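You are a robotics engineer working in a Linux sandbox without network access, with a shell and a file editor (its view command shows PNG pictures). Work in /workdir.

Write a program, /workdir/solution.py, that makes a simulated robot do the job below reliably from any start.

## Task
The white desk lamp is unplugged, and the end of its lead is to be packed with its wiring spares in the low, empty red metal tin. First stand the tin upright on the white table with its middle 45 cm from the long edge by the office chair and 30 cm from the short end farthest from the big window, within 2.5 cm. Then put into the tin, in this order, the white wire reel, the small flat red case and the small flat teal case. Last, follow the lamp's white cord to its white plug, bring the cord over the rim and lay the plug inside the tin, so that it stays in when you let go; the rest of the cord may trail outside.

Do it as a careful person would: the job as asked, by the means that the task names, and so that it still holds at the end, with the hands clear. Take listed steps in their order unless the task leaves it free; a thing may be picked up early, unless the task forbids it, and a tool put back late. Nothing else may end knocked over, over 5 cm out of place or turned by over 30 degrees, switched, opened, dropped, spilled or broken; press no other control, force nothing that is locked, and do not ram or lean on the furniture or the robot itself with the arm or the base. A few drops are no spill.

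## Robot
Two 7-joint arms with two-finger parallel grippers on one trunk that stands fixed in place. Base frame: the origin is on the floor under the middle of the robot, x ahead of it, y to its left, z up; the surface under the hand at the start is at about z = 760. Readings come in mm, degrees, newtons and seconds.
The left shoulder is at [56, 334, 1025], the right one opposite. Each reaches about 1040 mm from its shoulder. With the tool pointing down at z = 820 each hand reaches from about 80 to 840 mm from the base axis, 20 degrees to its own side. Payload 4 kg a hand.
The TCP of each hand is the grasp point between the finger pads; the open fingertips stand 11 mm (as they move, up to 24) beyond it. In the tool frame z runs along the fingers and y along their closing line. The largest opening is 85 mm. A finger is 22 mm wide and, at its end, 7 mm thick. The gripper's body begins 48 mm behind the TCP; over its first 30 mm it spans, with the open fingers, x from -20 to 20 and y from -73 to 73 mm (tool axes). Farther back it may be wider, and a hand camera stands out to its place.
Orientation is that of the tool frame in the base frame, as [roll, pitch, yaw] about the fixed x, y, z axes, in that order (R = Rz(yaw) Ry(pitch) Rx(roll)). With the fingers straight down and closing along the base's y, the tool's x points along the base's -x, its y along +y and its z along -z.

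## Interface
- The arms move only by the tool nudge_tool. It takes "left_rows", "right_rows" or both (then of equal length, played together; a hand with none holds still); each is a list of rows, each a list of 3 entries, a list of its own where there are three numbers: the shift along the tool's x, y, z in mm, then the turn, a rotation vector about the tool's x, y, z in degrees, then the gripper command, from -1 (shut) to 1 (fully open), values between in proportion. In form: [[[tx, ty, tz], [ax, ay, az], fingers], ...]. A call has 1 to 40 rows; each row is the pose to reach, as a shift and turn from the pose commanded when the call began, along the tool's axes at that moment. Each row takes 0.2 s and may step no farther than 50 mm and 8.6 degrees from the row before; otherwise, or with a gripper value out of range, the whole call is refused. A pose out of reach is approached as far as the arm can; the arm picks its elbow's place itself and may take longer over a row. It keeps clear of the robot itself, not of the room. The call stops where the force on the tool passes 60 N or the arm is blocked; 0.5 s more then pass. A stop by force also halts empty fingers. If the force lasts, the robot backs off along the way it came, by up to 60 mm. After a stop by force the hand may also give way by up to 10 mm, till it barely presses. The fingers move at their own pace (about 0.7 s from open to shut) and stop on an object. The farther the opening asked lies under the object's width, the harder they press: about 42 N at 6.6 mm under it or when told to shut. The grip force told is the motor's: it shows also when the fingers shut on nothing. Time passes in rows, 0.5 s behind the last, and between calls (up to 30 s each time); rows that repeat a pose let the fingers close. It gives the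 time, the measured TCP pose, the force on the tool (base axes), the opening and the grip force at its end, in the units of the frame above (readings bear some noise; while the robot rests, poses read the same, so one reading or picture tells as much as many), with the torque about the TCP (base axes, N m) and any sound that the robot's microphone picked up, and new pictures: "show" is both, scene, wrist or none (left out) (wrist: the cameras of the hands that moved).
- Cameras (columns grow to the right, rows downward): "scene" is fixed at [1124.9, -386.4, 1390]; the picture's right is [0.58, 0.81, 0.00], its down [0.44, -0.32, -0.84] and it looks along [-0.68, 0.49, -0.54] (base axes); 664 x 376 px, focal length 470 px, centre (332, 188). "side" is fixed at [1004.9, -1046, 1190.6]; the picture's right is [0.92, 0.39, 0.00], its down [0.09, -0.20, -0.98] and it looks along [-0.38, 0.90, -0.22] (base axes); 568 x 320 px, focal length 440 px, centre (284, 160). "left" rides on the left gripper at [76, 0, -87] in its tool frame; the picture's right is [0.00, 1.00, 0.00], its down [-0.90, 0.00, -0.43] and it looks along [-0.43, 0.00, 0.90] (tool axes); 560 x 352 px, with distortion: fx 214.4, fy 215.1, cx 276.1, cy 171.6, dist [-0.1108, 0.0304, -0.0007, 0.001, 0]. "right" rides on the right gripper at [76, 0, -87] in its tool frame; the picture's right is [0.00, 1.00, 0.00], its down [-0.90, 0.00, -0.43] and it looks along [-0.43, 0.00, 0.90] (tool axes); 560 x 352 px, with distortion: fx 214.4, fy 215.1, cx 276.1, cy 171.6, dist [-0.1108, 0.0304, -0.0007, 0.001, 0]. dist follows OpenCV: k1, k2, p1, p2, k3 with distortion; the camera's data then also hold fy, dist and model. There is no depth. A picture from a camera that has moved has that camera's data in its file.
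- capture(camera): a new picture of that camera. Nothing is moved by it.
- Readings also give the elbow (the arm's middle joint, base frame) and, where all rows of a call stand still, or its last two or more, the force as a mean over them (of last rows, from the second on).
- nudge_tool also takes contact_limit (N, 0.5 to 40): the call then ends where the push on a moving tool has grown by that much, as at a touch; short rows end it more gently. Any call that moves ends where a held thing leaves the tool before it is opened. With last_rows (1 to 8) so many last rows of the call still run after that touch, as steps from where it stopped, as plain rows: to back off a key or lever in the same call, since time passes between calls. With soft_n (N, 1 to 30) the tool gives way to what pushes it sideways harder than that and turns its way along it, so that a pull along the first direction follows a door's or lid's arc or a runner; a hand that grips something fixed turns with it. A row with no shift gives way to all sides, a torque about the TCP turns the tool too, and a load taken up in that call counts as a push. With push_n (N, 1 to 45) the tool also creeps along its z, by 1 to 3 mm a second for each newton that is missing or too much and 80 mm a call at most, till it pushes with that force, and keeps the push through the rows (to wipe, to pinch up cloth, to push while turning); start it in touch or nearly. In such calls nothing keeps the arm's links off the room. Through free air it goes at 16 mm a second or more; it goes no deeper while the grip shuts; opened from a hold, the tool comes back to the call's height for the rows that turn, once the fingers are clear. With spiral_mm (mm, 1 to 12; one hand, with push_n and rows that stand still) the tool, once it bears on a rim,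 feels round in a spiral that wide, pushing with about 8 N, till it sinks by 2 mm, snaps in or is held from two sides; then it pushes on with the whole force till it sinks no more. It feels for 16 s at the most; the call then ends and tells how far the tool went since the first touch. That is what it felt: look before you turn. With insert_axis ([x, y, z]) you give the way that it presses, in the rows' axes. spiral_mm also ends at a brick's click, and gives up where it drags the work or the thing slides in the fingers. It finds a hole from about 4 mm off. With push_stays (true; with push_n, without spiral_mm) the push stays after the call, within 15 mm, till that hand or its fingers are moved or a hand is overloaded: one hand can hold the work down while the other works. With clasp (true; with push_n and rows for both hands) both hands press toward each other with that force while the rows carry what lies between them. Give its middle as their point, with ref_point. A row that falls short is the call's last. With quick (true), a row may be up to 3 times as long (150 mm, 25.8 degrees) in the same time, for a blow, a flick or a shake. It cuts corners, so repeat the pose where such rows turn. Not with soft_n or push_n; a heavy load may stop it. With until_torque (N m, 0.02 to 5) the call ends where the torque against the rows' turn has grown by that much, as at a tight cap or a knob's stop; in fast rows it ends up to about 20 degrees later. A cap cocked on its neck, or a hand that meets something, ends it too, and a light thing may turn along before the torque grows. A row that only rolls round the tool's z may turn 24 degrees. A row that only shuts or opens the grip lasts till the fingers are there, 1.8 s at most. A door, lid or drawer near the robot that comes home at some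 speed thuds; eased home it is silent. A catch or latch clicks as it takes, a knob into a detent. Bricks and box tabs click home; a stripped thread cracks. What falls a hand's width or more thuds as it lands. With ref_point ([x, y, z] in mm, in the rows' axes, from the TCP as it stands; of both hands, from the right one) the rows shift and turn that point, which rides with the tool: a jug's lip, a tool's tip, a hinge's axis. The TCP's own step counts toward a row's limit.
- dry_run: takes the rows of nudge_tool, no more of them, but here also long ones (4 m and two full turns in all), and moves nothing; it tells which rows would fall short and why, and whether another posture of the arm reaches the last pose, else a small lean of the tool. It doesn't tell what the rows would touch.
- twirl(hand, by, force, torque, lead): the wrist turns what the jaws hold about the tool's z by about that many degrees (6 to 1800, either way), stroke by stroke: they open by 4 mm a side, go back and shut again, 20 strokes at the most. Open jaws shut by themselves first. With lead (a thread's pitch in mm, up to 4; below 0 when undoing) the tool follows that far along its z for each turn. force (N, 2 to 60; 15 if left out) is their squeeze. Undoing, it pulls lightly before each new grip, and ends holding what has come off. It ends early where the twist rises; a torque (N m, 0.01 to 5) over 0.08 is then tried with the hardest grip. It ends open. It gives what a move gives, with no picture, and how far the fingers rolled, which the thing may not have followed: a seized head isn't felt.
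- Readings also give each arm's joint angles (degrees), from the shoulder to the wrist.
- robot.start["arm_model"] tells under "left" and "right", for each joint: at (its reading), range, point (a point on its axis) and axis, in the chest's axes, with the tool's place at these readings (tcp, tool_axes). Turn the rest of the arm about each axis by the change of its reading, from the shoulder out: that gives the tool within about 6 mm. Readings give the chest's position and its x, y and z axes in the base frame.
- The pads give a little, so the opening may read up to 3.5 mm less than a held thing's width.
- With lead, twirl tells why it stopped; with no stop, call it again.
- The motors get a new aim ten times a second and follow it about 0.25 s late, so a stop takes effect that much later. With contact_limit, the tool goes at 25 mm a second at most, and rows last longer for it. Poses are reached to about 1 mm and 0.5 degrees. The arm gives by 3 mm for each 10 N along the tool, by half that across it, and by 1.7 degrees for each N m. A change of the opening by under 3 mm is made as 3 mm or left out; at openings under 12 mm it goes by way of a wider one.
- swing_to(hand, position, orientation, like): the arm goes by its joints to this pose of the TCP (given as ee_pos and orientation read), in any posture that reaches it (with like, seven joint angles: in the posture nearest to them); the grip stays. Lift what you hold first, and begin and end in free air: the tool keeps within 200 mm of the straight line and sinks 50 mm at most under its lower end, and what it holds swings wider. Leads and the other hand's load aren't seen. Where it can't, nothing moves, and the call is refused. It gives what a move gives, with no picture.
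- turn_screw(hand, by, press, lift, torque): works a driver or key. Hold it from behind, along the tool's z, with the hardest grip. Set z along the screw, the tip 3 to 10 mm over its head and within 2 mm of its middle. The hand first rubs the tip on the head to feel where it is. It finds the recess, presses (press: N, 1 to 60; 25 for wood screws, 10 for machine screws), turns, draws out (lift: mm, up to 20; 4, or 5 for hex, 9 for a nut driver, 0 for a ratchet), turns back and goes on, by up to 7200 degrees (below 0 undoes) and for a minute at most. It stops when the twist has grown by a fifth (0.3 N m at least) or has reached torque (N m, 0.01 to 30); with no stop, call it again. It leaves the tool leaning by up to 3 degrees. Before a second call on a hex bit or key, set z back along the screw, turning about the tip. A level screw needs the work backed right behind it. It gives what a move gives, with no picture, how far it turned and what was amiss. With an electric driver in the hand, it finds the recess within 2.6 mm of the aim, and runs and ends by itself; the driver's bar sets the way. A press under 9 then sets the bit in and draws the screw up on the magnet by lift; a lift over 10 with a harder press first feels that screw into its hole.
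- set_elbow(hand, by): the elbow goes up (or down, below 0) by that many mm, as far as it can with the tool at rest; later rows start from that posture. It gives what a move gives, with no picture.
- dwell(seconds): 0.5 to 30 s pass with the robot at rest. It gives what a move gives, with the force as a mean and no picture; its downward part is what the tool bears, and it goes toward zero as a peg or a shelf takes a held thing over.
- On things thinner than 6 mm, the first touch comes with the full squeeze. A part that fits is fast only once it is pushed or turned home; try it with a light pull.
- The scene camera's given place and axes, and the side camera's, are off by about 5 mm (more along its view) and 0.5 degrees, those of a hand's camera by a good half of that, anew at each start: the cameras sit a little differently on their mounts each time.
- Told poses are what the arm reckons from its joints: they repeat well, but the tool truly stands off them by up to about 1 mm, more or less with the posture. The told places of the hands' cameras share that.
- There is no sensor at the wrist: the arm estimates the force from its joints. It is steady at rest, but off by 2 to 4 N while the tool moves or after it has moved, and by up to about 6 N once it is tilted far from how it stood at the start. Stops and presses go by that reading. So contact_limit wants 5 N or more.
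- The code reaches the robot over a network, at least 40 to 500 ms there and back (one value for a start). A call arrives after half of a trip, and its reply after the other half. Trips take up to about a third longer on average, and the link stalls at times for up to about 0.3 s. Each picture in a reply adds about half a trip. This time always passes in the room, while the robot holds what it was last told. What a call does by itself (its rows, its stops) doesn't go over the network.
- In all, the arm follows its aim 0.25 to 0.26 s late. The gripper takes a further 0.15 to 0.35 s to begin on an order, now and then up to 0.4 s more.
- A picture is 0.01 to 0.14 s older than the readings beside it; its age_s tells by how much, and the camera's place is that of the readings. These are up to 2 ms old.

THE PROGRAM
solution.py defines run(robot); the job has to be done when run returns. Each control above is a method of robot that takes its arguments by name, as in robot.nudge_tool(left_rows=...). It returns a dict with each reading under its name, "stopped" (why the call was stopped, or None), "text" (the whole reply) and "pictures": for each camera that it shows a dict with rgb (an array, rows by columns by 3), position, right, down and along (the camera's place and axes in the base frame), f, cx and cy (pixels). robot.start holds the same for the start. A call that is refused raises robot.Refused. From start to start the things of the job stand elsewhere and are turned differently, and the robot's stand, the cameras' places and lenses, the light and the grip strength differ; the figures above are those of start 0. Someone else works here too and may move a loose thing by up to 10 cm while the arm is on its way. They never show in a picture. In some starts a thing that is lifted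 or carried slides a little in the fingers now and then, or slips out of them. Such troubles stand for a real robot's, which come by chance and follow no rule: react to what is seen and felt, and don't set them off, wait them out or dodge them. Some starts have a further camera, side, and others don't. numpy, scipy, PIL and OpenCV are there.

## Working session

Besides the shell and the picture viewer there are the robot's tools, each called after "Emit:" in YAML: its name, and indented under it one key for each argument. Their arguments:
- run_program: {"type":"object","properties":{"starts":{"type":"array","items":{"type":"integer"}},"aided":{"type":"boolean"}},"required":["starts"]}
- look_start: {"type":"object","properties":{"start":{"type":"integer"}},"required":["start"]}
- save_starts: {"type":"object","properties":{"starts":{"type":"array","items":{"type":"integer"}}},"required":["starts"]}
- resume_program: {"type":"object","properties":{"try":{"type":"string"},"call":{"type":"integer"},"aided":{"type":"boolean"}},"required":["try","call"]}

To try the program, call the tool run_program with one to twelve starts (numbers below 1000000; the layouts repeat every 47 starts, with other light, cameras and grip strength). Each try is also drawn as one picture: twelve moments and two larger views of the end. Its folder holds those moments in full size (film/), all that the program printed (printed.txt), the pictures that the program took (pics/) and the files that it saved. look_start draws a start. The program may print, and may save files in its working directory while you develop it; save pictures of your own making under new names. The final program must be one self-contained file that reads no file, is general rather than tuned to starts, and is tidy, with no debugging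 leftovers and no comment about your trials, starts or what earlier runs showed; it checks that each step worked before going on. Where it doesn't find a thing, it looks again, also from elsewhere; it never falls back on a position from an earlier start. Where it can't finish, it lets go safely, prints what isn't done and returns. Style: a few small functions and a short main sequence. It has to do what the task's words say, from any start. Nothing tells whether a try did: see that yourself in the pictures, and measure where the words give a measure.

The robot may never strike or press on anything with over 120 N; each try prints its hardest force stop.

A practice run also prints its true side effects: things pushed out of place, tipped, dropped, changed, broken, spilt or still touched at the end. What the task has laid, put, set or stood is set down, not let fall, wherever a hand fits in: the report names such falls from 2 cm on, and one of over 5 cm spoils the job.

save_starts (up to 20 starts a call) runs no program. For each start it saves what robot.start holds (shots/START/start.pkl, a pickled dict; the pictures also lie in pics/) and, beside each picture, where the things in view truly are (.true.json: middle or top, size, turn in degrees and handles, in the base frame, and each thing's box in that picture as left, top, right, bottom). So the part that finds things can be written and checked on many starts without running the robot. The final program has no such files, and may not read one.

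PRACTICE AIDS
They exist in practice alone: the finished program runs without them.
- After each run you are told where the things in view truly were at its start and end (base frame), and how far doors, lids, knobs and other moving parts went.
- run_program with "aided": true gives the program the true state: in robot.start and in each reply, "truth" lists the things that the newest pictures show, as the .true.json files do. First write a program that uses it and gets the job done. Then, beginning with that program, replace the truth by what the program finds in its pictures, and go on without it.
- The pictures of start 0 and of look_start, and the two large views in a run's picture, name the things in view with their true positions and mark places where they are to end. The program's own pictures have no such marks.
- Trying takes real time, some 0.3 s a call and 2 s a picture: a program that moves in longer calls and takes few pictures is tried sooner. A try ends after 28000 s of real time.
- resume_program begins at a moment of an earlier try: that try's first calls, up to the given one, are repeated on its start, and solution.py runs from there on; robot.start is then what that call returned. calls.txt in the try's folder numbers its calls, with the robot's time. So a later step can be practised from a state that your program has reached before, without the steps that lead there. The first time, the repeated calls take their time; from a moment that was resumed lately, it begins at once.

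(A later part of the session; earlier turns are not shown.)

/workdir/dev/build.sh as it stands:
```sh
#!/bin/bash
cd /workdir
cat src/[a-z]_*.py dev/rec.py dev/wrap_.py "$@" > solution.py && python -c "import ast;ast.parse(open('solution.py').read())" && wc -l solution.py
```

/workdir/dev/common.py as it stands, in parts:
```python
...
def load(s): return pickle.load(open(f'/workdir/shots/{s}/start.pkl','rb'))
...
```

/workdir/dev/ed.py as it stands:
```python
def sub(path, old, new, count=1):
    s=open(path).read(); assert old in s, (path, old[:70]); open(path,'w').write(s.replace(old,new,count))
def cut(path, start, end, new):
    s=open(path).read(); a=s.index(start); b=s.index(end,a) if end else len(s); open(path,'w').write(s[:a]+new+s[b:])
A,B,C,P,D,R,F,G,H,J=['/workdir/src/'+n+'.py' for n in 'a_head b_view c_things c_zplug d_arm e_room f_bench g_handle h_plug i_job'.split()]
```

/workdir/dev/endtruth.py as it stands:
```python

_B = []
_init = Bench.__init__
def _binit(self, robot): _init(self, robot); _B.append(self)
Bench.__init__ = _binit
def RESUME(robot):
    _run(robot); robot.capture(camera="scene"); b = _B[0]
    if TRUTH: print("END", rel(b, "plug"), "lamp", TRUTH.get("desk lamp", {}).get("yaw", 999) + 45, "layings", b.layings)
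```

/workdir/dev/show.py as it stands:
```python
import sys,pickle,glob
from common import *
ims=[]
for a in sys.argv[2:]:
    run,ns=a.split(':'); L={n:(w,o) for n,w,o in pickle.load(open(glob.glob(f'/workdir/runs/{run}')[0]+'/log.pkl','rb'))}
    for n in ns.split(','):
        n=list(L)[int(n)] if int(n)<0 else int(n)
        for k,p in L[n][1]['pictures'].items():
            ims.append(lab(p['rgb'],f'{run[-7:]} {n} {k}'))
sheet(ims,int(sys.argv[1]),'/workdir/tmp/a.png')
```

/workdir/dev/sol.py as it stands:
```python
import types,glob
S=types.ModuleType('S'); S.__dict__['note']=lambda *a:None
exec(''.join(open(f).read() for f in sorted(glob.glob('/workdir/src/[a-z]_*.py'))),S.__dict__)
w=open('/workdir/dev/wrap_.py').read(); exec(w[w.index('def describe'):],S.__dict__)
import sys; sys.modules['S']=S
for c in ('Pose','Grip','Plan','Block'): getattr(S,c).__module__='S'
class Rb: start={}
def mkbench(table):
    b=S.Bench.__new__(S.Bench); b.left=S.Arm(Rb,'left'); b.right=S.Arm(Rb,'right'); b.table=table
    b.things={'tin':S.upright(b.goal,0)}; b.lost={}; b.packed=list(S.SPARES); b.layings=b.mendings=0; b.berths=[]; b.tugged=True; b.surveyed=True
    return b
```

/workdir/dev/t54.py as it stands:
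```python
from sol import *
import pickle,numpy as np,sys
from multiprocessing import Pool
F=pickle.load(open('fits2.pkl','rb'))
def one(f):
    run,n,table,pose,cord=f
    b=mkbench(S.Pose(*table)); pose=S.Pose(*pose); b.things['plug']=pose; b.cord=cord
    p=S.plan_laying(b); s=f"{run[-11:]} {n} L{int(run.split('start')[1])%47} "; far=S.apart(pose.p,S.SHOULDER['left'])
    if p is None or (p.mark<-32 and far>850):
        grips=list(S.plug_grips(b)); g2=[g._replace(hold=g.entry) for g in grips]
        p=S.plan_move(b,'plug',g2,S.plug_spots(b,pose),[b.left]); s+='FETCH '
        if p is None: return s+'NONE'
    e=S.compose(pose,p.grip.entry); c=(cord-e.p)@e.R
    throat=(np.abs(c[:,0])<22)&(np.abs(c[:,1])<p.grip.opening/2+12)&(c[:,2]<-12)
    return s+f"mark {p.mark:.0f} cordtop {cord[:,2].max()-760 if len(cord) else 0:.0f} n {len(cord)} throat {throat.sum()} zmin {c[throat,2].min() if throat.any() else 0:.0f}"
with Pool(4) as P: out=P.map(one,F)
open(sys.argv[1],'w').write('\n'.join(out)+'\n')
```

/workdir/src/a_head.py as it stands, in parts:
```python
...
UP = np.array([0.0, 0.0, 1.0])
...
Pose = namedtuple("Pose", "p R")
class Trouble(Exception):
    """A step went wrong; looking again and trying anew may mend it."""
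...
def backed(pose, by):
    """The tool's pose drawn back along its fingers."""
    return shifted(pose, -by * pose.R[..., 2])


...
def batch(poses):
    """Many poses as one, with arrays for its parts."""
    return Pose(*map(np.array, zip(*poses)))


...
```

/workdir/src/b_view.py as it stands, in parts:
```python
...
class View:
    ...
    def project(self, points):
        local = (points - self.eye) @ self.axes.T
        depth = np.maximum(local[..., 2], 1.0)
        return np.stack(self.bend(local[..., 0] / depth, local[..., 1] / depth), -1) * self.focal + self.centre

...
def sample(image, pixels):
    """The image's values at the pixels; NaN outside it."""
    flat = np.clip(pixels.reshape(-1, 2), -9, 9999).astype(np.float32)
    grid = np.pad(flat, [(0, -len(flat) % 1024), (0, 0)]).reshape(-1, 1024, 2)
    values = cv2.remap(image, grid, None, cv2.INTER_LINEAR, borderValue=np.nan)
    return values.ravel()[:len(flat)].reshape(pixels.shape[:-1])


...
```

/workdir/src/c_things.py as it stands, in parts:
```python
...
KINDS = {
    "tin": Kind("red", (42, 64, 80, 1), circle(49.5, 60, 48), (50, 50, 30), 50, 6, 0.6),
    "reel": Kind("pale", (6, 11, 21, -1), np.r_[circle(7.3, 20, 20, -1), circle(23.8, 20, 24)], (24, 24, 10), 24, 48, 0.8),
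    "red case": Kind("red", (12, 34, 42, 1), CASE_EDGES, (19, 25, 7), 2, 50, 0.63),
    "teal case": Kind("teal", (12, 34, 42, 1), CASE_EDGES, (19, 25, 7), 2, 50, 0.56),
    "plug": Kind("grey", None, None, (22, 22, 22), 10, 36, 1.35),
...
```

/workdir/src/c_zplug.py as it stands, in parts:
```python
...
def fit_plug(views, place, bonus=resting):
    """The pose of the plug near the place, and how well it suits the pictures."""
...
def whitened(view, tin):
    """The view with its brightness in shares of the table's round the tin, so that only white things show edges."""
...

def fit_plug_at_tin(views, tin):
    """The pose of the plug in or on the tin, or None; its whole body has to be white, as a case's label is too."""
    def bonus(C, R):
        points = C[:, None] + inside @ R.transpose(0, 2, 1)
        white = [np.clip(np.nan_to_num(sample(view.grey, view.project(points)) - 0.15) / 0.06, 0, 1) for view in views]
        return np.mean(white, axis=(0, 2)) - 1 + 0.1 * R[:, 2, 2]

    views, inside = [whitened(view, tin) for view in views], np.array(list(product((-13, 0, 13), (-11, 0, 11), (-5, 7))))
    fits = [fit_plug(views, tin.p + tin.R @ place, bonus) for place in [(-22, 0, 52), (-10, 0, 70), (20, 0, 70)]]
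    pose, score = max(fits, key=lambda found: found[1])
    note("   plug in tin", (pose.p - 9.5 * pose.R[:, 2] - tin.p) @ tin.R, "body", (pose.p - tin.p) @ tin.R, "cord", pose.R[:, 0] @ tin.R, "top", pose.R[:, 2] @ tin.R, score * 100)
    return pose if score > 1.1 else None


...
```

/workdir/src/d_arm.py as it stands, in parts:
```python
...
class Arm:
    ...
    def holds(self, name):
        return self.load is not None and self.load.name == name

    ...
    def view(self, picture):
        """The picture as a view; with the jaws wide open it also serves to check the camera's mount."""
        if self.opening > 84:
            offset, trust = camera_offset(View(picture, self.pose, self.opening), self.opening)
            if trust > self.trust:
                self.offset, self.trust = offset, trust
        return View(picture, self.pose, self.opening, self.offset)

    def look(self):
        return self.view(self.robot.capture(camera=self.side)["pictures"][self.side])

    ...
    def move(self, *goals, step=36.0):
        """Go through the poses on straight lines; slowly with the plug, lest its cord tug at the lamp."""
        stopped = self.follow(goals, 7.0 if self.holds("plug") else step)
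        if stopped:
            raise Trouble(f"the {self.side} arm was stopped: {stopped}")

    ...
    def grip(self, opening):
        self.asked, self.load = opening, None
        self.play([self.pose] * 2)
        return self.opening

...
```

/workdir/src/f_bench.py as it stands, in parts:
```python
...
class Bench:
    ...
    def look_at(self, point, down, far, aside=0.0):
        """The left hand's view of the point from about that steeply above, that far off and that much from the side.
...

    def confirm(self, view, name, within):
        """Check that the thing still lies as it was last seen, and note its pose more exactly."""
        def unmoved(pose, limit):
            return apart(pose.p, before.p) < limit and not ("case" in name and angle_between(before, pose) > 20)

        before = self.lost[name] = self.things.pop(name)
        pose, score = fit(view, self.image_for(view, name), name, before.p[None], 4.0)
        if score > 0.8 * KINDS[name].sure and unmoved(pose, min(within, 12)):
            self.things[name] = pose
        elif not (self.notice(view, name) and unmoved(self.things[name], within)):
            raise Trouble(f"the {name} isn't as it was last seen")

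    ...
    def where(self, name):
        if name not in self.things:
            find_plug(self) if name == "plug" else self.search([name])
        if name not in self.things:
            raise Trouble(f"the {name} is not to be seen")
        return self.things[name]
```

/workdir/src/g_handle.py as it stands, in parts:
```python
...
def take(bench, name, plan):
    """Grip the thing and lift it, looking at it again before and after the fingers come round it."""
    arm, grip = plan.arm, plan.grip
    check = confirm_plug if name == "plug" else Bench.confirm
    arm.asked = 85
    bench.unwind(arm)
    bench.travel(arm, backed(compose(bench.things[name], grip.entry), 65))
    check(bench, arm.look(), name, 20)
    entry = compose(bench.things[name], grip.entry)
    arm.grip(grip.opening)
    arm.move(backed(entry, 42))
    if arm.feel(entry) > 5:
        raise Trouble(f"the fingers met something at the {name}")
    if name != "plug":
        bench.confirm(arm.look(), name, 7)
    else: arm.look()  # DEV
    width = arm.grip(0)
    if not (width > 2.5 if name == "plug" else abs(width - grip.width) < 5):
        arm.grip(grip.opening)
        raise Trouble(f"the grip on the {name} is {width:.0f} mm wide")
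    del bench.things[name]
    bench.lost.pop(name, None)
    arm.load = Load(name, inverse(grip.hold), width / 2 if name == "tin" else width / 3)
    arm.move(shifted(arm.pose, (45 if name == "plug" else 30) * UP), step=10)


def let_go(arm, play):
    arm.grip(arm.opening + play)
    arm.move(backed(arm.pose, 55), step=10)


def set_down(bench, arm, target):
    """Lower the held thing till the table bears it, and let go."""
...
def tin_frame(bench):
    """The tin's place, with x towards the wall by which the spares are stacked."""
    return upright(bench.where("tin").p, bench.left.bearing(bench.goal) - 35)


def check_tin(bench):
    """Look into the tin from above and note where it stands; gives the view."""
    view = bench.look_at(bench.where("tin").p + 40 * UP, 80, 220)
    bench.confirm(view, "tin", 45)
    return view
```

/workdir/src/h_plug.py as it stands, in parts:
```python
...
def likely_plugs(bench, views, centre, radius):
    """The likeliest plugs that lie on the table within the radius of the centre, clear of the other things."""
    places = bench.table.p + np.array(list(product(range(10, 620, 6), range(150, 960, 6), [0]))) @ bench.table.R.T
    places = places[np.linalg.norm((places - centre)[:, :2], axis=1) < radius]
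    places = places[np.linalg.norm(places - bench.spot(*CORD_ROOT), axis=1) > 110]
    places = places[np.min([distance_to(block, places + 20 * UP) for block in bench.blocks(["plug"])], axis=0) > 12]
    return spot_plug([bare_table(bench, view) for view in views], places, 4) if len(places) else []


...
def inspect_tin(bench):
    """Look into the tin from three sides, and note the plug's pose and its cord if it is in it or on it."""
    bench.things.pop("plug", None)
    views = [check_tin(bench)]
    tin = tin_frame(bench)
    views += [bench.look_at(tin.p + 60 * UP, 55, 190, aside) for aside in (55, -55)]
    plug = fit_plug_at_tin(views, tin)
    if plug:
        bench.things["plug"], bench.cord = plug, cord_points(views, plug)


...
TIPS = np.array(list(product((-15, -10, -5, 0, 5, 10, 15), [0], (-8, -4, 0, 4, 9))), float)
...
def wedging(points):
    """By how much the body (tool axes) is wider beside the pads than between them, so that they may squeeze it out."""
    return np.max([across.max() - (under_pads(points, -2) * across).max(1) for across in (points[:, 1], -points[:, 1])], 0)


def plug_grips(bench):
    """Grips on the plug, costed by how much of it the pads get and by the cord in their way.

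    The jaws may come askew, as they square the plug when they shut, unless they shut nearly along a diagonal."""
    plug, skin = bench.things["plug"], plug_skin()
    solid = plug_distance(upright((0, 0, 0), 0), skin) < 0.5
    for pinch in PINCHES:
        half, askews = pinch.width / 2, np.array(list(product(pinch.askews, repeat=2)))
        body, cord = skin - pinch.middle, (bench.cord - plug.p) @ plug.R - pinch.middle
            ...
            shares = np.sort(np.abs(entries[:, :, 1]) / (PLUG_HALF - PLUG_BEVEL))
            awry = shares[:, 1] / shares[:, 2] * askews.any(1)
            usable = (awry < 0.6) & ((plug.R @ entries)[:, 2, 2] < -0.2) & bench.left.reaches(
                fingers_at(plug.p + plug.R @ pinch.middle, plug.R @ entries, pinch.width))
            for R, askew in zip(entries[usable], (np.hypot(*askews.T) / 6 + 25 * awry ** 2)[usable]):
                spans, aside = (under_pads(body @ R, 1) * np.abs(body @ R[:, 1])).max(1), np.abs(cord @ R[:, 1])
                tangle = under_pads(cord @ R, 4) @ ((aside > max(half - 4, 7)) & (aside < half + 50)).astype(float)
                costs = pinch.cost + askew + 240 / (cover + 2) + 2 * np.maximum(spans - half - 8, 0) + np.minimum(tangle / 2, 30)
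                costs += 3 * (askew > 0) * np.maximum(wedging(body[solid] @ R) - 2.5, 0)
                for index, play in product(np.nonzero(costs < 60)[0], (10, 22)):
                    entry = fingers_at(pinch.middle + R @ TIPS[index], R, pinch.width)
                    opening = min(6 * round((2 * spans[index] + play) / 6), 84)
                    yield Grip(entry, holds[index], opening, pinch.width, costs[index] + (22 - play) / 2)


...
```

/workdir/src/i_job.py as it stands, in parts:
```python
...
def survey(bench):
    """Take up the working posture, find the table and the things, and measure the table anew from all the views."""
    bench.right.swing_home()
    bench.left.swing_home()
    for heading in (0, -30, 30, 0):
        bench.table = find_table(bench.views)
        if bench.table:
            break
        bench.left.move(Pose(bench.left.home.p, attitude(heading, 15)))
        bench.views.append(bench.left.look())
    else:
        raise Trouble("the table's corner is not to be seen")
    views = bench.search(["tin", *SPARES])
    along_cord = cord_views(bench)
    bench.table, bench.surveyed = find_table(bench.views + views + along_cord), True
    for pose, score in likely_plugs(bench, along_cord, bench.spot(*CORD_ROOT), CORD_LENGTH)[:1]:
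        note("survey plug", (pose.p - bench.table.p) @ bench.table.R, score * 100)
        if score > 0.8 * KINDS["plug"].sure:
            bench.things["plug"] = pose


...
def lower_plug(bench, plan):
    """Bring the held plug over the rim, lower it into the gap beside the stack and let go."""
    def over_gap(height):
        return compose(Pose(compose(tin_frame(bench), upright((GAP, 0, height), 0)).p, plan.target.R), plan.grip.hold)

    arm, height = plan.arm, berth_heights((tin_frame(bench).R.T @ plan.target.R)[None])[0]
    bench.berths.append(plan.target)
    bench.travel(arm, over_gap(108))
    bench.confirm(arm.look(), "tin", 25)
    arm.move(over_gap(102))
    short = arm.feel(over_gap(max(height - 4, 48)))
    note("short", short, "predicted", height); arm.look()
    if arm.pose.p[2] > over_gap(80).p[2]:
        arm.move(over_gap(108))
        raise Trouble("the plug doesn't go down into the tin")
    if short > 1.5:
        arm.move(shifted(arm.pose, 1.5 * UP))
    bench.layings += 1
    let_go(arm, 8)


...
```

View /workdir/tmp/a.png

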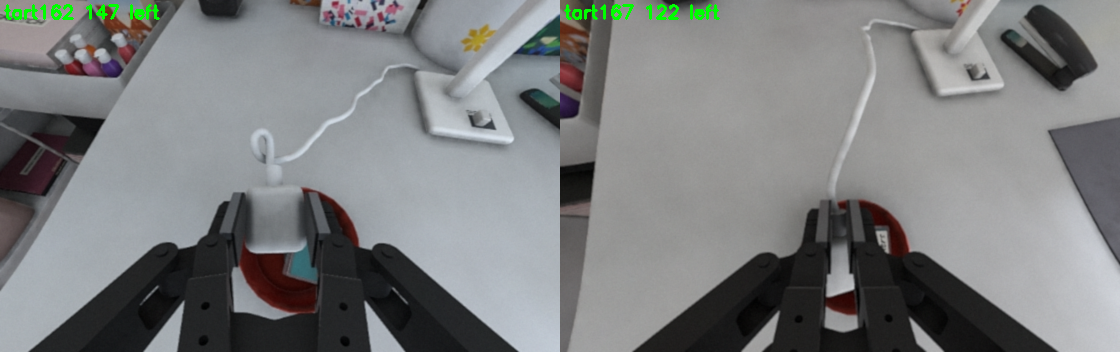

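```bash
cd /workdir/dev; python - <<'E'
import pickle,numpy as np
from sol import *
F=pickle.load(open('fits2.pkl','rb'))
d=sorted((round(np.hypot(*(((S.Pose(*f[3]).p-f[2][0])@f[2][1])[:2]-[530,685]))),f[0],f[1]) for f in F)
print(d[:14])
E
ls ../shots | wc -l; python - <<'E'
import json,glob,numpy as np
o=[]
for d in glob.glob('/workdir/shots/*'):
    T={}
    for f in glob.glob(d+'/**/*.true.json',recursive=True):
        j=json.load(open(f)); j=j if isinstance(j,list) else j.get('things',[])
        for t in j: T[t['name']]=t
    if 'desk lamp plug' in T and 'desk lamp' in T:
        o.append((round(np.hypot(*(np.array(T['desk lamp plug']['centre'][:2])-T['desk lamp']['centre'][:2]))),d.split('/')[-1]))
print(sorted(o)[:10],len(o))
E
```

```text
[(143, '036_start195', 192), (143, '036_start195', 218), (143, '036_start195', 243), (145, '036_start195', 168), (147, '036_start195', 265), (148, '036_start195', 286), (148, '036_start195', 312), (180, '013_start57', 113), (188, '016_start31', 140), (191, '015_start27', 29), (192, '036_start168', 30), (205, '014_start47', 169), (206, '014_start47', 142), (208, '014_start47', 149)]
20
[] 0
```

```bash
cd /workdir/dev; python show.py 3 '036_start195:159,162,168,170,174,199'; grep -h "^   plug \[" ../runs/03[56]*/notes.txt ../runs/01[56]*/notes.txt | awk '{for(i=1;i<=NF;i++) if($i=="score") print int($(i+1))}' | sort -n | tr '\n' ' '
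```

```text
155 158 160 161 166 167 168 170 170 171 175 181 185 189 192 192 192 194 194 197 198 199 202 202 203 204 204 205 205 206 206 210 211 212 213 214 216 216 217 217 218 219 220 221 223 224 224 224 224 226 226 226 227 228 228 228 228 228 229 229 229 231 232 232 233 233 233 238 239 240 240 243 244 245 245 246 247 247 247 255 259 
```

View /workdir/tmp/a.png

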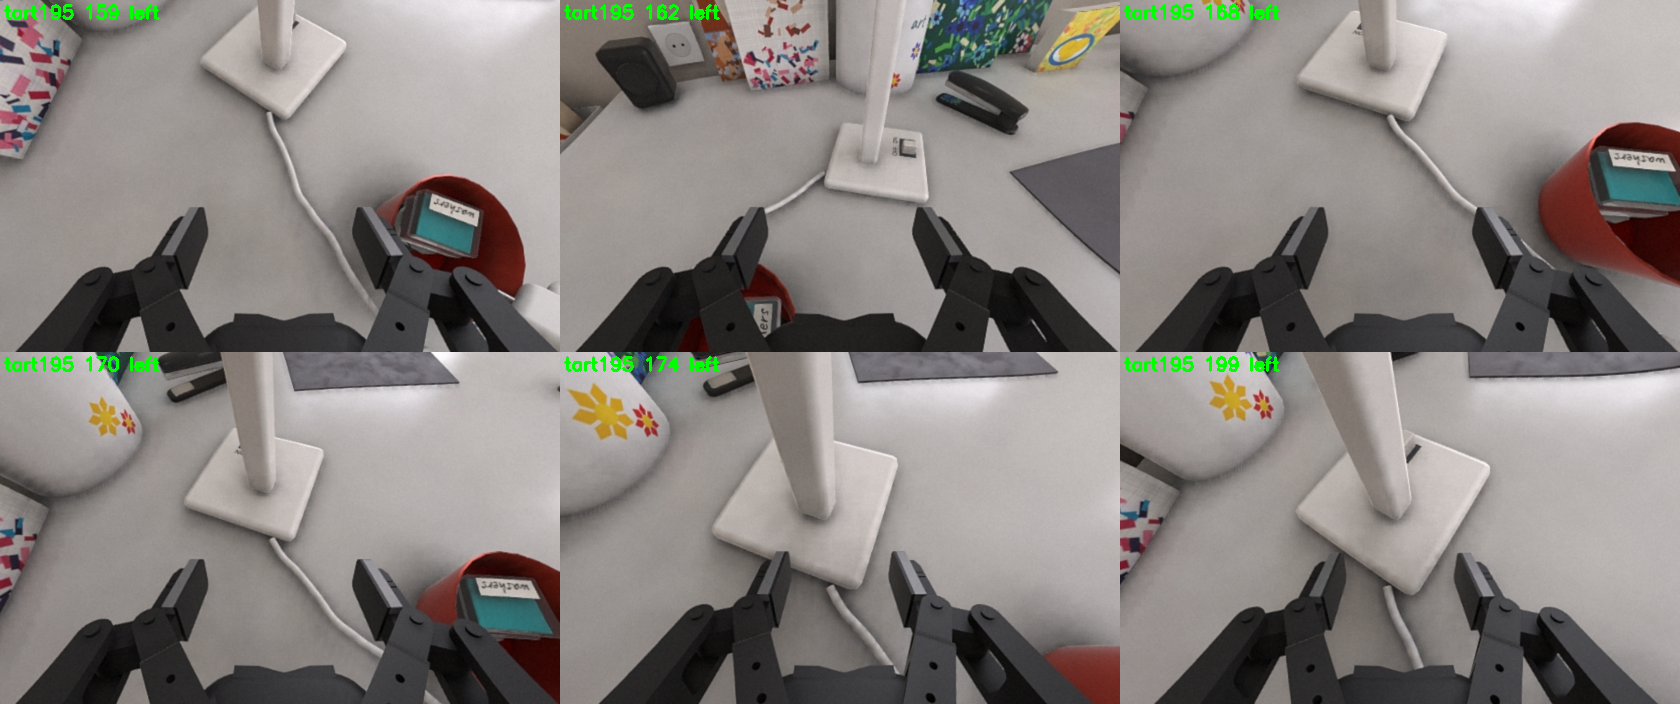

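```bash
cd /workdir/dev; cat > lampt.py <<'E'
import pickle,sys,glob,numpy as np
for pat in sys.argv[1:]:
  for d in sorted(glob.glob('/workdir/runs/'+pat)):
    L=pickle.load(open(d+'/log.pkl','rb')); c0=None; last=None; s=''
    for n,w,o in L:
        for t in o.get('truth') or []:
            if t['name']=='desk lamp':
                c=np.array(t['centre'][:2]); 
                if c0 is None: c0=c
                v=(round(t['yaw']+45),round(np.linalg.norm(c-c0)))
                if last is None or abs(v[0]-last[0])>2 or abs(v[1]-last[1])>4: s+=f" | {n} {w.split('>')[-2] if 'look_at' not in w else w.split('>')[-3]} {v}" if last else ''; last=v
    print(d[-12:],'L%d'%(int(d.split('start')[1])%47),s)
E
python lampt.py '035*' '036*'
```

```text
035_start141 L0 
035_start143 L2 
035_start145 L4 
035_start148 L7  | 113 lower_plug (28, 40)
035_start152 L11 
035_start157 L16 
035_start158 L17 
035_start159 L18 
036_start160 L19 
036_start161 L20 
036_start162 L21 
036_start163 L22  | 142 lower_plug (3, 3)
036_start164 L23 
036_start165 L24 
036_start166 L25 
036_start167 L26 
036_start168 L27  | 194 lower_plug (19, 24)
036_start169 L28 
036_start170 L29  | 206 inspect_plug (4, 3) | 224 lower_plug (19, 24)
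036_start195 L7  | 112 lower_plug (23, 33) | 120 check_tin (43, 63) | 124 inspect_tin (63, 91) | 255 inspect_plug (67, 94)
```

```bash
cd /workdir/dev; cat ed.py; python - <<'E'
from ed import *
sub(H,'''                costs += 3 * (askew > 0) * np.maximum(wedging(body[solid] @ R) - 2.5, 0)
''','''                costs += 3 * (askew > 0) * np.maximum(wedging(body[solid] @ R) - 2.5, 0) + threading(cord @ R, half)
''')
sub(H,'''def plug_grips(bench):''','''def threading(points, half):
    """A cost for cord (tool axes) that would run between the knuckles, where it may catch."""
    caught = (np.abs(points[:, 1]) < half + 25) & (np.abs(points[:, 0] - TIPS[:, :1]) < 24) & (points[:, 2] < TIPS[:, 2:] - 34)
    return np.clip((caught.sum(1) - 8) / 2, 0, 25)


def plug_grips(bench):''')
sub(F,'''    def confirm(self, view, name, within):
        """Check that the thing still lies as it was last seen, and note its pose more exactly."""''','''    def confirm(self, view, name, within, shown=0.8):
        """Check that the thing, of which that share should show, still lies as last seen; note its pose more exactly."""''')
sub(F,'score > 0.8 * KINDS[name].sure and unmoved','score > shown * KINDS[name].sure and unmoved')
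sub(H if False else J,'''bench.confirm(arm.look(), "tin", 25)''','''bench.confirm(arm.look(), "tin", 25, shown=0.5)''')
E
sed -i 's/    return s+f"mark {p.mark:.0f} cordtop/    return s+f"{S.describe(b,p)} mark {p.mark:.0f} cordtop/' t54.py
cp ../tmp/o.txt ../tmp/o0.txt; time python t54.py ../tmp/o.txt; paste -d'\n' ../tmp/o0.txt ../tmp/o.txt | awk 'NR%2{a=$0;t=$(NF-2)} !(NR%2){if(t>15||$(NF-2)>15){print a; print "     ",$0}}' | cut -c1-220
```

```text
def sub(path, old, new, count=1):
    s=open(path).read(); assert old in s, (path, old[:70]); open(path,'w').write(s.replace(old,new,count))
def cut(path, start, end, new):
    s=open(path).read(); a=s.index(start); b=s.index(end,a) if end else len(s); open(path,'w').write(s[:a]+new+s[b:])
A,B,C,P,D,R,F,G,H,J=['/workdir/src/'+n+'.py' for n in 'a_head b_view c_things c_zplug d_arm e_room f_bench g_handle h_plug i_job'.split()]
013_start50 134 L3 mark -24 cordtop 77 n 245 throat 32 zmin -26
      013_start50 134 L3 sleeve askew 0 tip 16,-22 tilt 27 lean -27 twist 111 gap 30 BERTH yaw -45 dip 75 roll -30 tilt 15 lean -3 twist 72 strain 36 mark -28 cordtop 77 n 245 throat 1 zmin -13
013_start57 113 L10 FETCH mark -54 cordtop 128 n 281 throat 27 zmin -48
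      013_start57 113 L10 FETCH side askew 0 tip 0,-4 tilt 44 lean -1 twist 33 gap 17 strain 19 mark -64 cordtop 128 n 281 throat 27 zmin -48
013_start61 141 L14 FETCH mark -60 cordtop 122 n 394 throat 24 zmin -20
      013_start61 141 L14 FETCH side askew 0 tip -10,-8 tilt 50 lean -5 twist 15 gap 5 strain 7 mark -70 cordtop 122 n 394 throat 12 zmin -16
014_start47 142 L0 FETCH NONE
      014_start47 142 L0 FETCH NONE
014_start47 149 L0 FETCH NONE
      014_start47 149 L0 FETCH NONE
014_start47 169 L0 FETCH NONE
      014_start47 169 L0 FETCH NONE
015_start24 118 L24 FETCH mark -112 cordtop 53 n 426 throat 51 zmin -46
      015_start24 118 L24 FETCH end askew 0 tip 5,-8 tilt 58 lean 5 twist 24 gap 3 strain 5 mark -120 cordtop 53 n 426 throat 0 zmin 0
016_start29 151 L29 mark -32 cordtop 125 n 253 throat 84 zmin -40
      016_start29 151 L29 sleeve askew 0 tip -15,-22 tilt 34 lean 17 twist 2 gap 30 BERTH yaw -90 dip 45 roll 15 tilt 15 lean -4 twist 51 strain 26 mark -55 cordtop 125 n 253 throat 33 zmin -25
016_start30 145 L30 mark -21 cordtop 80 n 223 throat 40 zmin -31
      016_start30 145 L30 sleeve askew 0 tip -15,-22 tilt 21 lean 15 twist 48 gap 30 BERTH yaw -75 dip 60 roll -0 tilt 10 lean 10 twist 87 strain 30 mark -26 cordtop 80 n 223 throat 4 zmin -15
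016_start34 189 L34 mark -23 cordtop 74 n 220 throat 25 zmin -27
      016_start34 189 L34 side askew 8 tip 15,-4 tilt 15 lean -12 twist 117 gap 30 BERTH yaw 0 dip 75 roll 0 tilt 27 lean 0 twist 36 strain 48 mark -28 cordtop 74 n 220 throat 9 zmin -23
35_start148 98 L7 mark -30 cordtop 131 n 341 throat 67 zmin -39
      35_start148 98 L7 FETCH end askew 0 tip -15,9 tilt 41 lean 12 twist 58 gap 30 strain 4 mark -54 cordtop 131 n 341 throat 0 zmin 0
36_start164 125 L23 mark -22 cordtop 77 n 338 throat 20 zmin -41
      36_start164 125 L23 side askew 0 tip 10,4 tilt 39 lean -3 twist 43 gap 30 BERTH yaw 180 dip 0 roll 0 tilt 12 lean 0 twist 36 strain 57 mark -25 cordtop 77 n 338 throat 9 zmin -39
36_start168 180 L27 mark -20 cordtop 101 n 199 throat 16 zmin -36
      36_start168 180 L27 side askew 11 tip 10,0 tilt 12 lean 9 twist 79 gap 30 BERTH yaw 90 dip 15 roll 0 tilt 27 lean 0 twist 54 strain 85 mark -23 cordtop 101 n 199 throat 11 zmin -51
36_start170 178 L29 FETCH mark -140 cordtop 128 n 544 throat 61 zmin -33
      36_start170 178 L29 FETCH side askew 0 tip 15,4 tilt 71 lean -49 twist 66 gap -0 strain 2 mark -159 cordtop 128 n 544 throat 29 zmin -28
36_start170 212 L29 mark -30 cordtop 125 n 196 throat 33 zmin -67
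      36_start170 212 L29 side askew 0 tip 0,-4 tilt 39 lean 38 twist 25 gap 30 BERTH yaw -90 dip 30 roll 0 tilt 6 lean 0 twist 54 strain 46 mark -45 cordtop 125 n 196 throat 32 zmin -63
36_start195 98 L7 mark -31 cordtop 134 n 324 throat 71 zmin -48
      36_start195 98 L7 FETCH end askew 0 tip -15,9 tilt 41 lean 13 twist 58 gap 30 strain 4 mark -56 cordtop 134 n 324 throat 1 zmin -13
real	4m20.301s
user	8m17.722s
sys	0m6.775s
```

```bash
cd /workdir/dev; python - <<'E'
import pickle,numpy as np
from sol import *
F=pickle.load(open('fits2.pkl','rb'))
d=sorted((round(np.hypot(*(((S.Pose(*f[3]).p-f[2][0])@f[2][1])[:2]-[480,760]))),f[0][-8:],f[1]) for f in F)
print(d[:20])
E
ls ../shots ../shots/* | head -30; cat mk_tin.py
```

```text
[(175, 'start195', 192), (175, 'start195', 243), (176, 'start195', 218), (177, 'start195', 168), (185, 'start195', 265), (186, 'start195', 312), (187, 'start195', 286), (221, '_start57', 113), (226, '_start27', 29), (228, 'start168', 30), (231, '_start48', 103), (239, '_start31', 140), (244, 'start164', 95), (246, '_start23', 109), (254, '_start32', 37), (262, '_start53', 30), (263, '_start47', 257), (277, '_start31', 169), (279, '_start47', 169), (282, '_start25', 31)]
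../shots:
0
1
10
11
12
13
14
15
16
17
18
19
2
3
4
5
6
7
8
9

../shots/0:
pics
start.pkl

../shots/1:
pics
start.pkl

from pd import *
D=[]
for d in sorted(glob.glob('/workdir/runs/0*_start*')):
    if int(d.split('/')[-1][:3])<8 or not os.path.exists(d+'/log.pkl'): continue
    L=pickle.load(open(d+'/log.pkl','rb'))
    idx=[i for i,(n,w,o) in enumerate(L) if ('plug_in_tin' in w or 'inspect_tin' in w) and 'check_tin' not in w]
    idx=[i for i in idx if i+1 in idx and i-1 not in idx]
    if not idx or 'truth' not in L[idx[0]][2]: continue
    def tool(o): return S.Pose(np.array(o['left_ee_pos']),S.turn('xyz',*o['left_orientation']))
    best=(np.zeros(3),0)
    for n,w,o in L[:8]:
        if 'left' in o['pictures'] and 'left_ee_pos' in o and o['left_grip_width']>84:
            r=S.camera_offset(S.View(o['pictures']['left'],tool(o),o['left_grip_width']),o['left_grip_width'])
            if r[1]>best[1]: best=r
    for i in idx:
        T={}
        for n,w,o in L[i-1:i+2]:
            for t in o['truth']: T[t['name']]=t
        if 'desk lamp plug' not in T: continue
        D.append((d.split('/')[-1],L[i][0],[o['pictures']['left'] for n,w,o in L[i-1:i+2]],best[0],T))
print(len(D)); pickle.dump(D,open('intin.pkl','wb')); print(D[0][2][0].keys(), D[0][4]['desk lamp plug'])
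```

```bash
cd /workdir/dev; python - <<'E'
from ed import *
cut(P,'def fit_plug_at_tin(views, tin):','    fits = [fit_plug(views, tin.p','''def whiteness(view, C, R):
    """For each pose of the plug, how much of its body is white in the whitened view."""
    points = C[:, None] + np.array(list(product((-13, 0, 13), (-11, 0, 11), (-5, 7)))) @ R.transpose(0, 2, 1)
    return np.clip(np.nan_to_num(sample(view.grey, view.project(points)) - 0.15) / 0.06, 0, 1).mean(1)


def fit_plug_at_tin(views, tin):
    """The pose of the plug in or on the tin, or None; its whole body has to be white, as a case's label is too."""
    def bonus(C, R):
        return np.mean([whiteness(view, C, R) for view in views], axis=0) - 1 + 0.1 * R[:, 2, 2]

    views = [whitened(view, tin) for view in views]
''')
sub(P,'''score * 100)
    return pose if score > 1.1 else None''','''score * 100, "white", whiteness(views[-1], *batch([pose])) * 100)
    return pose if score > 1.1 and whiteness(views[-1], *batch([pose])) > 0.6 else None''')
sub(H,'''    """Look into the tin from three sides, and note the plug's pose and its cord if it is in it or on it."""
    bench.things.pop("plug", None)
    views = [check_tin(bench)]
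    tin = tin_frame(bench)
    views += [bench.look_at(tin.p + 60 * UP, 55, 190, aside) for aside in (55, -55)]
    plug = fit_plug_at_tin(views, tin)
''','''    """Look into the tin from two sides and from above, and note the plug's pose and its cord if it is in it or on it."""
    bench.things.pop("plug", None)
    views = [bench.look_at(bench.where("tin").p + 60 * UP, 55, 230, aside) for aside in (55, -55)] + [check_tin(bench)]
    plug = fit_plug_at_tin(views, tin_frame(bench))
''')
sub(H,'''axis=1) > 110]''','''axis=1) > (195 if bench.berths else 110)]''')
sub(G,'''    width = arm.grip(0)
    if not (width > 2.5 if name == "plug" else abs(width - grip.width) < 5):
        arm.grip(grip.opening)
        raise Trouble(f"the grip on the {name} is {width:.0f} mm wide")
    del bench.things[name]
''','''    width = arm.grip(0)
    del bench.things[name]
    if not (width > 2.5 if name == "plug" else abs(width - grip.width) < 5):
        arm.grip(grip.opening)
        raise Trouble(f"the grip on the {name} is {width:.0f} mm wide")
''')
sub(G,'''def let_go(arm, play):
    arm.grip(arm.opening + play)
    arm.move(backed(arm.pose, 55), step=10)
''','''def let_go(arm, play):
    """Open the jaws by that much and draw them back, from the plug far enough to clear its cord."""
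    away = backed(arm.pose, 100 if arm.holds("plug") else 55)
    arm.grip(arm.opening + play)
    arm.move(away, step=10)
''')
E
grep -n "def check_tin" -A6 ../src/g_handle.py; ./build.sh dev/endtruth.py
```

```text
134:def check_tin(bench):
135-    """Look into the tin from above and note where it stands; gives the view."""
136-    view = bench.look_at(bench.where("tin").p + 40 * UP, 80, 220)
137-    bench.confirm(view, "tin", 45)
138-    return view
1488 solution.py
```

Emit:
run_program:
  starts: [242,198,217,219,220,196,200,201]
  aided: true

```text
start 242: the program ran to its end; ended at 386 s after 194 calls; force stops 0; side effects: none; picture: runs/037_start242/film.png
truly, at the start (base frame, mm): scrap tin middle [350.0, -46.0, 790.0], turned 5.0 degrees; art table top top [1082.0, -473.0, 760.0], turned -45.0 degrees; wire reel middle [721.0, -114.0, 770.0], turned 37.0 degrees; clip case middle [612.0, -141.0, 767.0], turned -63.0 degrees; washer case middle [600.0, -33.0, 767.0], turned 80.0 degrees; desk lamp plug middle [925.0, 390.0, 781.0], turned -135.0 degrees
truly, at the end (base frame, mm): scrap tin middle [748.0, 83.0, 790.0], turned 43.0 degrees; wire reel middle [754.0, 70.0, 774.0], turned 5.0 degrees; clip case middle [754.0, 71.0, 791.0], turned -154.0 degrees; washer case middle [754.0, 67.0, 805.0], turned 20.0 degrees; desk lamp plug middle [750.0, 102.0, 815.0], turned -97.0 degrees
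truly, parts that move: desk lamp head turns from 0 (shut) to 70 (open) degrees: -0 at the start, -0 to -0 on the way, -0 at the end; desk lamp switch slides from 0 (shut) to 16 (open) mm: 0 at the start, 0 to 0 on the way, 0 at the end
Trouble in laying the plug into the tin: the plug doesn't lie down in the tin.
The tin stands at its place, packed.
END plug [-15, 12, 55] t21 lamp 19.0 layings 2

start 198: the program ran to its end; ended at 291 s after 159 calls; force stops 0; side effects: none; picture: runs/037_start198/film.png
truly, at the start (base frame, mm): scrap tin middle [721.0, -74.0, 790.0], turned -10.0 degrees; art table top top [1117.0, -438.0, 760.0], turned -45.0 degrees; wire reel middle [586.0, -276.0, 770.0], turned -26.0 degrees; clip case middle [495.0, 197.0, 767.0], turned 62.0 degrees; washer case middle [598.0, -152.0, 767.0], turned -25.0 degrees; desk lamp plug middle [932.0, 107.0, 779.0], turned 32.0 degrees
truly, at the end (base frame, mm): scrap tin middle [789.0, 103.0, 790.0], turned 18.0 degrees; art table top top [1117.0, -438.0, 760.0], turned -45.0 degrees; wire reel middle [798.0, 93.0, 774.0], turned -14.0 degrees; clip case middle [800.0, 95.0, 791.0], turned 52.0 degrees; washer case middle [802.0, 93.0, 805.0], turned 52.0 degrees; desk lamp plug middle [779.0, 118.0, 815.0], turned 64.0 degrees
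truly, parts that move: desk lamp head turns from 0 (shut) to 70 (open) degrees: -0 at the start, -0 to -0 on the way, -0 at the end; desk lamp switch slides from 0 (shut) to 16 (open) mm: 0 at the start, 0 to 0 on the way, 0 at the end; stapler arm turns from 0 (shut) to 9 (open) degrees: -0 at the start, -0 to -0 on the way, -0 at the end
The tin stands at its place, packed.
END plug [-18, 1, 55] t31 lamp 4.0 layings 1

start 217: the program ran to its end; ended at 404 s after 204 calls; force stops 0; side effects: none; picture: runs/037_start217/film.png
truly, at the start (base frame, mm): scrap tin middle [832.0, 122.0, 790.0], turned 7.0 degrees; art table top top [1117.0, -367.0, 760.0], turned -45.0 degrees; wire reel middle [811.0, -118.0, 770.0], turned 13.0 degrees; clip case middle [562.0, -68.0, 767.0], turned -164.0 degrees; washer case middle [780.0, -48.0, 767.0], turned 132.0 degrees; desk lamp plug middle [1004.0, 563.0, 781.0], turned -123.0 degrees; thread spool middle [750.0, -283.0, 782.0], turned -45.0 degrees
truly, at the end (base frame, mm): scrap tin middle [783.0, 183.0, 790.0], turned 23.0 degrees; art table top top [1117.0, -367.0, 760.0], turned -45.0 degrees; wire reel middle [794.0, 173.0, 774.0], turned -65.0 degrees; clip case middle [792.0, 175.0, 791.0], turned -134.0 degrees; washer case middle [795.0, 171.0, 805.0], turned -133.0 degrees; desk lamp plug middle [764.0, 192.0, 817.0], turned -43.0 degrees
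truly, parts that move: desk lamp head turns from 0 (shut) to 70 (open) degrees: -0 at the start, -0 to -0 on the way, -0 at the end; desk lamp switch slides from 0 (shut) to 16 (open) mm: 0 at the start, 0 to 0 on the way, 0 at the end; stapler arm turns from 0 (shut) to 9 (open) degrees: -0 at the start, -0 to -0 on the way, -0 at the end
Trouble in putting the reel into the tin: the reel left the fingers.
The tin stands at its place, packed.
END plug [-20, -8, 57] t64 lamp 12.0 layings 1

start 219: the program ran to its end; ended at 618 s after 329 calls; force stops 0; side effects: none; picture: runs/037_start219/film.png
truly, at the start (base frame, mm): scrap tin middle [742.0, 336.0, 790.0], turned 89.0 degrees; wire reel middle [748.0, -272.0, 770.0], turned -145.0 degrees; clip case middle [702.0, -112.0, 767.0], turned -7.0 degrees; washer case middle [815.0, -121.0, 767.0], turned -91.0 degrees; desk lamp plug middle [962.0, 112.0, 779.0], turned 24.0 degrees
truly, at the end (base frame, mm): scrap tin middle [818.0, 133.0, 790.0], turned 83.0 degrees; wire reel middle [829.0, 129.0, 774.0], turned 153.0 degrees; clip case middle [830.0, 127.0, 791.0], turned 59.0 degrees; washer case middle [832.0, 127.0, 805.0], turned -116.0 degrees; desk lamp plug middle [810.0, 156.0, 817.0], turned 109.0 degrees
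truly, parts that move: desk lamp head turns from 0 (shut) to 70 (open) degrees: -0 at the start, -0 to -0 on the way, -0 at the end; desk lamp switch slides from 0 (shut) to 16 (open) mm: 0 at the start, 0 to 0 on the way, 0 at the end; stapler arm turns from 0 (shut) to 9 (open) degrees: -0 at the start, -0 to -0 on the way, -0 at the end
Trouble in putting the reel into the tin: the reel left the fingers.
Trouble in laying the plug into the tin: the plug left the fingers.
Trouble in laying the plug into the tin: the plug left the fingers.
Trouble in laying the plug into the tin: the plug doesn't lie down in the tin.
Trouble in laying the plug into the tin: the grip on the plug is 0 mm wide.
The tin stands at its place, packed.
END plug [-23, 9, 57] t7 lamp 16.0 layings 2

start 220: the program ran to its end; ended at 634 s after 336 calls; force stops 0; side effects: none; picture: runs/037_start220/film.png
truly, at the start (base frame, mm): scrap tin middle [661.0, 33.0, 790.0], turned 157.0 degrees; art table top top [1082.0, -473.0, 760.0], turned -45.0 degrees; wire reel middle [657.0, -347.0, 770.0], turned -141.0 degrees; clip case middle [310.0, -64.0, 767.0], turned 136.0 degrees; washer case middle [767.0, -87.0, 767.0], turned -91.0 degrees; desk lamp plug middle [842.0, 154.0, 779.0], turned 23.0 degrees
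truly, at the end (base frame, mm): scrap tin middle [746.0, 82.0, 790.0], turned 167.0 degrees; wire reel middle [753.0, 71.0, 774.0], turned 118.0 degrees; clip case middle [752.0, 73.0, 791.0], turned -160.0 degrees; washer case middle [752.0, 69.0, 805.0], turned -164.0 degrees; desk lamp plug middle [745.0, 107.0, 815.0], turned 109.0 degrees
truly, parts that move: desk lamp head turns from 0 (shut) to 70 (open) degrees: -0 at the start, -0 to -0 on the way, -0 at the end; desk lamp switch slides from 0 (shut) to 16 (open) mm: 0 at the start, 0 to 0 on the way, 0 at the end; stapler arm turns from 0 (shut) to 9 (open) degrees: -0 at the start, -0 to -0 on the way, -0 at the end
Trouble in laying the plug into the tin: the plug doesn't lie down in the tin.
Trouble in laying the plug into the tin: the plug doesn't lie down in the tin.
Trouble in laying the plug into the tin: the grip on the plug is 0 mm wide.
The tin stands at its place, packed.
END plug [-21, 13, 55] t24 lamp 14.0 layings 3

start 196: the program ran to its end; ended at 386 s after 230 calls; force stops 0; side effects: none; picture: runs/037_start196/film.png
truly, at the start (base frame, mm): scrap tin middle [682.0, -24.0, 790.0], turned 41.0 degrees; art table top top [1153.0, -473.0, 760.0], turned -45.0 degrees; wire reel middle [813.0, -155.0, 770.0], turned 161.0 degrees; clip case middle [499.0, -45.0, 767.0], turned -122.0 degrees; washer case middle [815.0, -261.0, 767.0], turned -21.0 degrees; desk lamp plug middle [1040.0, 458.0, 781.0], turned 22.0 degrees
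truly, at the end (base frame, mm): scrap tin middle [814.0, 73.0, 790.0], turned 52.0 degrees; art table top top [1153.0, -473.0, 760.0], turned -45.0 degrees; wire reel middle [820.0, 60.0, 774.0], turned 132.0 degrees; clip case middle [820.0, 60.0, 791.0], turned -154.0 degrees; washer case middle [822.0, 59.0, 805.0], turned 27.0 degrees; desk lamp plug middle [814.0, 89.0, 814.0], turned 11.0 degrees
truly, parts that move: desk lamp head turns from 0 (shut) to 70 (open) degrees: -0 at the start, -0 to -0 on the way, -0 at the end; desk lamp switch slides from 0 (shut) to 16 (open) mm: 0 at the start, 0 to 0 on the way, 0 at the end
Trouble in standing the tin at its place: the tin left the fingers.
Trouble in putting the teal case into the tin: the teal case left the fingers.
Trouble in laying the plug into the tin: the plug left the fingers.
The tin stands at its place, packed.
END plug [-13, 9, 54] t101 lamp 0.0 layings 1

start 200: the program ran to its end; ended at 411 s after 194 calls; force stops 0; side effects: none; picture: runs/037_start200/film.png
truly, at the start (base frame, mm): scrap tin middle [721.0, -78.0, 790.0], turned -24.0 degrees; wire reel middle [529.0, -188.0, 770.0], turned -110.0 degrees; clip case middle [508.0, -48.0, 767.0], turned -7.0 degrees; washer case middle [828.0, -231.0, 767.0], turned -126.0 degrees; desk lamp plug middle [1004.0, 420.0, 781.0], turned -98.0 degrees; thread spool middle [750.0, -424.0, 782.0], turned -45.0 degrees
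truly, at the end (base frame, mm): scrap tin middle [782.0, 41.0, 790.0], turned -23.0 degrees; wire reel middle [787.0, 27.0, 774.0], turned -141.0 degrees; clip case middle [783.0, 27.0, 791.0], turned 3.0 degrees; washer case middle [784.0, 25.0, 805.0], turned -176.0 degrees; desk lamp plug middle [788.0, 58.0, 810.0], turned -11.0 degrees
truly, parts that move: desk lamp head turns from 0 (shut) to 70 (open) degrees: -0 at the start, -0 to -0 on the way, -0 at the end; desk lamp switch slides from 0 (shut) to 16 (open) mm: 0 at the start, 0 to 0 on the way, 0 at the end; stapler arm turns from 0 (shut) to 9 (open) degrees: -0 at the start, -0 to -0 on the way, -0 at the end
Trouble in standing the tin at its place: the tin left the fingers.
The tin stands at its place, packed.
END plug [-11, 14, 50] t104 lamp 0.0 layings 1

start 201: the program ran to its end; ended at 329 s after 171 calls; force stops 0; side effects: none; picture: runs/037_start201/film.png
truly, at the start (base frame, mm): scrap tin middle [755.0, 47.0, 790.0], turned -89.0 degrees; art table top top [1117.0, -438.0, 760.0], turned -45.0 degrees; wire reel middle [534.0, -231.0, 770.0], turned -60.0 degrees; clip case middle [530.0, -2.0, 767.0], turned 169.0 degrees; washer case middle [805.0, -213.0, 767.0], turned 57.0 degrees; desk lamp plug middle [1004.0, 492.0, 781.0], turned -111.0 degrees
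truly, at the end (base frame, mm): scrap tin middle [783.0, 107.0, 790.0], turned -91.0 degrees; wire reel middle [793.0, 96.0, 774.0], turned -78.0 degrees; clip case middle [791.0, 96.0, 791.0], turned -143.0 degrees; washer case middle [792.0, 94.0, 805.0], turned 36.0 degrees; desk lamp plug middle [778.0, 123.0, 814.0], turned 23.0 degrees
truly, parts that move: desk lamp head turns from 0 (shut) to 70 (open) degrees: -0 at the start, -0 to -0 on the way, -0 at the end; desk lamp switch slides from 0 (shut) to 16 (open) mm: 0 at the start, 0 to 0 on the way, 0 at the end
Trouble in putting the teal case into the tin: the teal case left the fingers.
The tin stands at its place, packed.
END plug [-16, 6, 54] t103 lamp 12.0 layings 1
```

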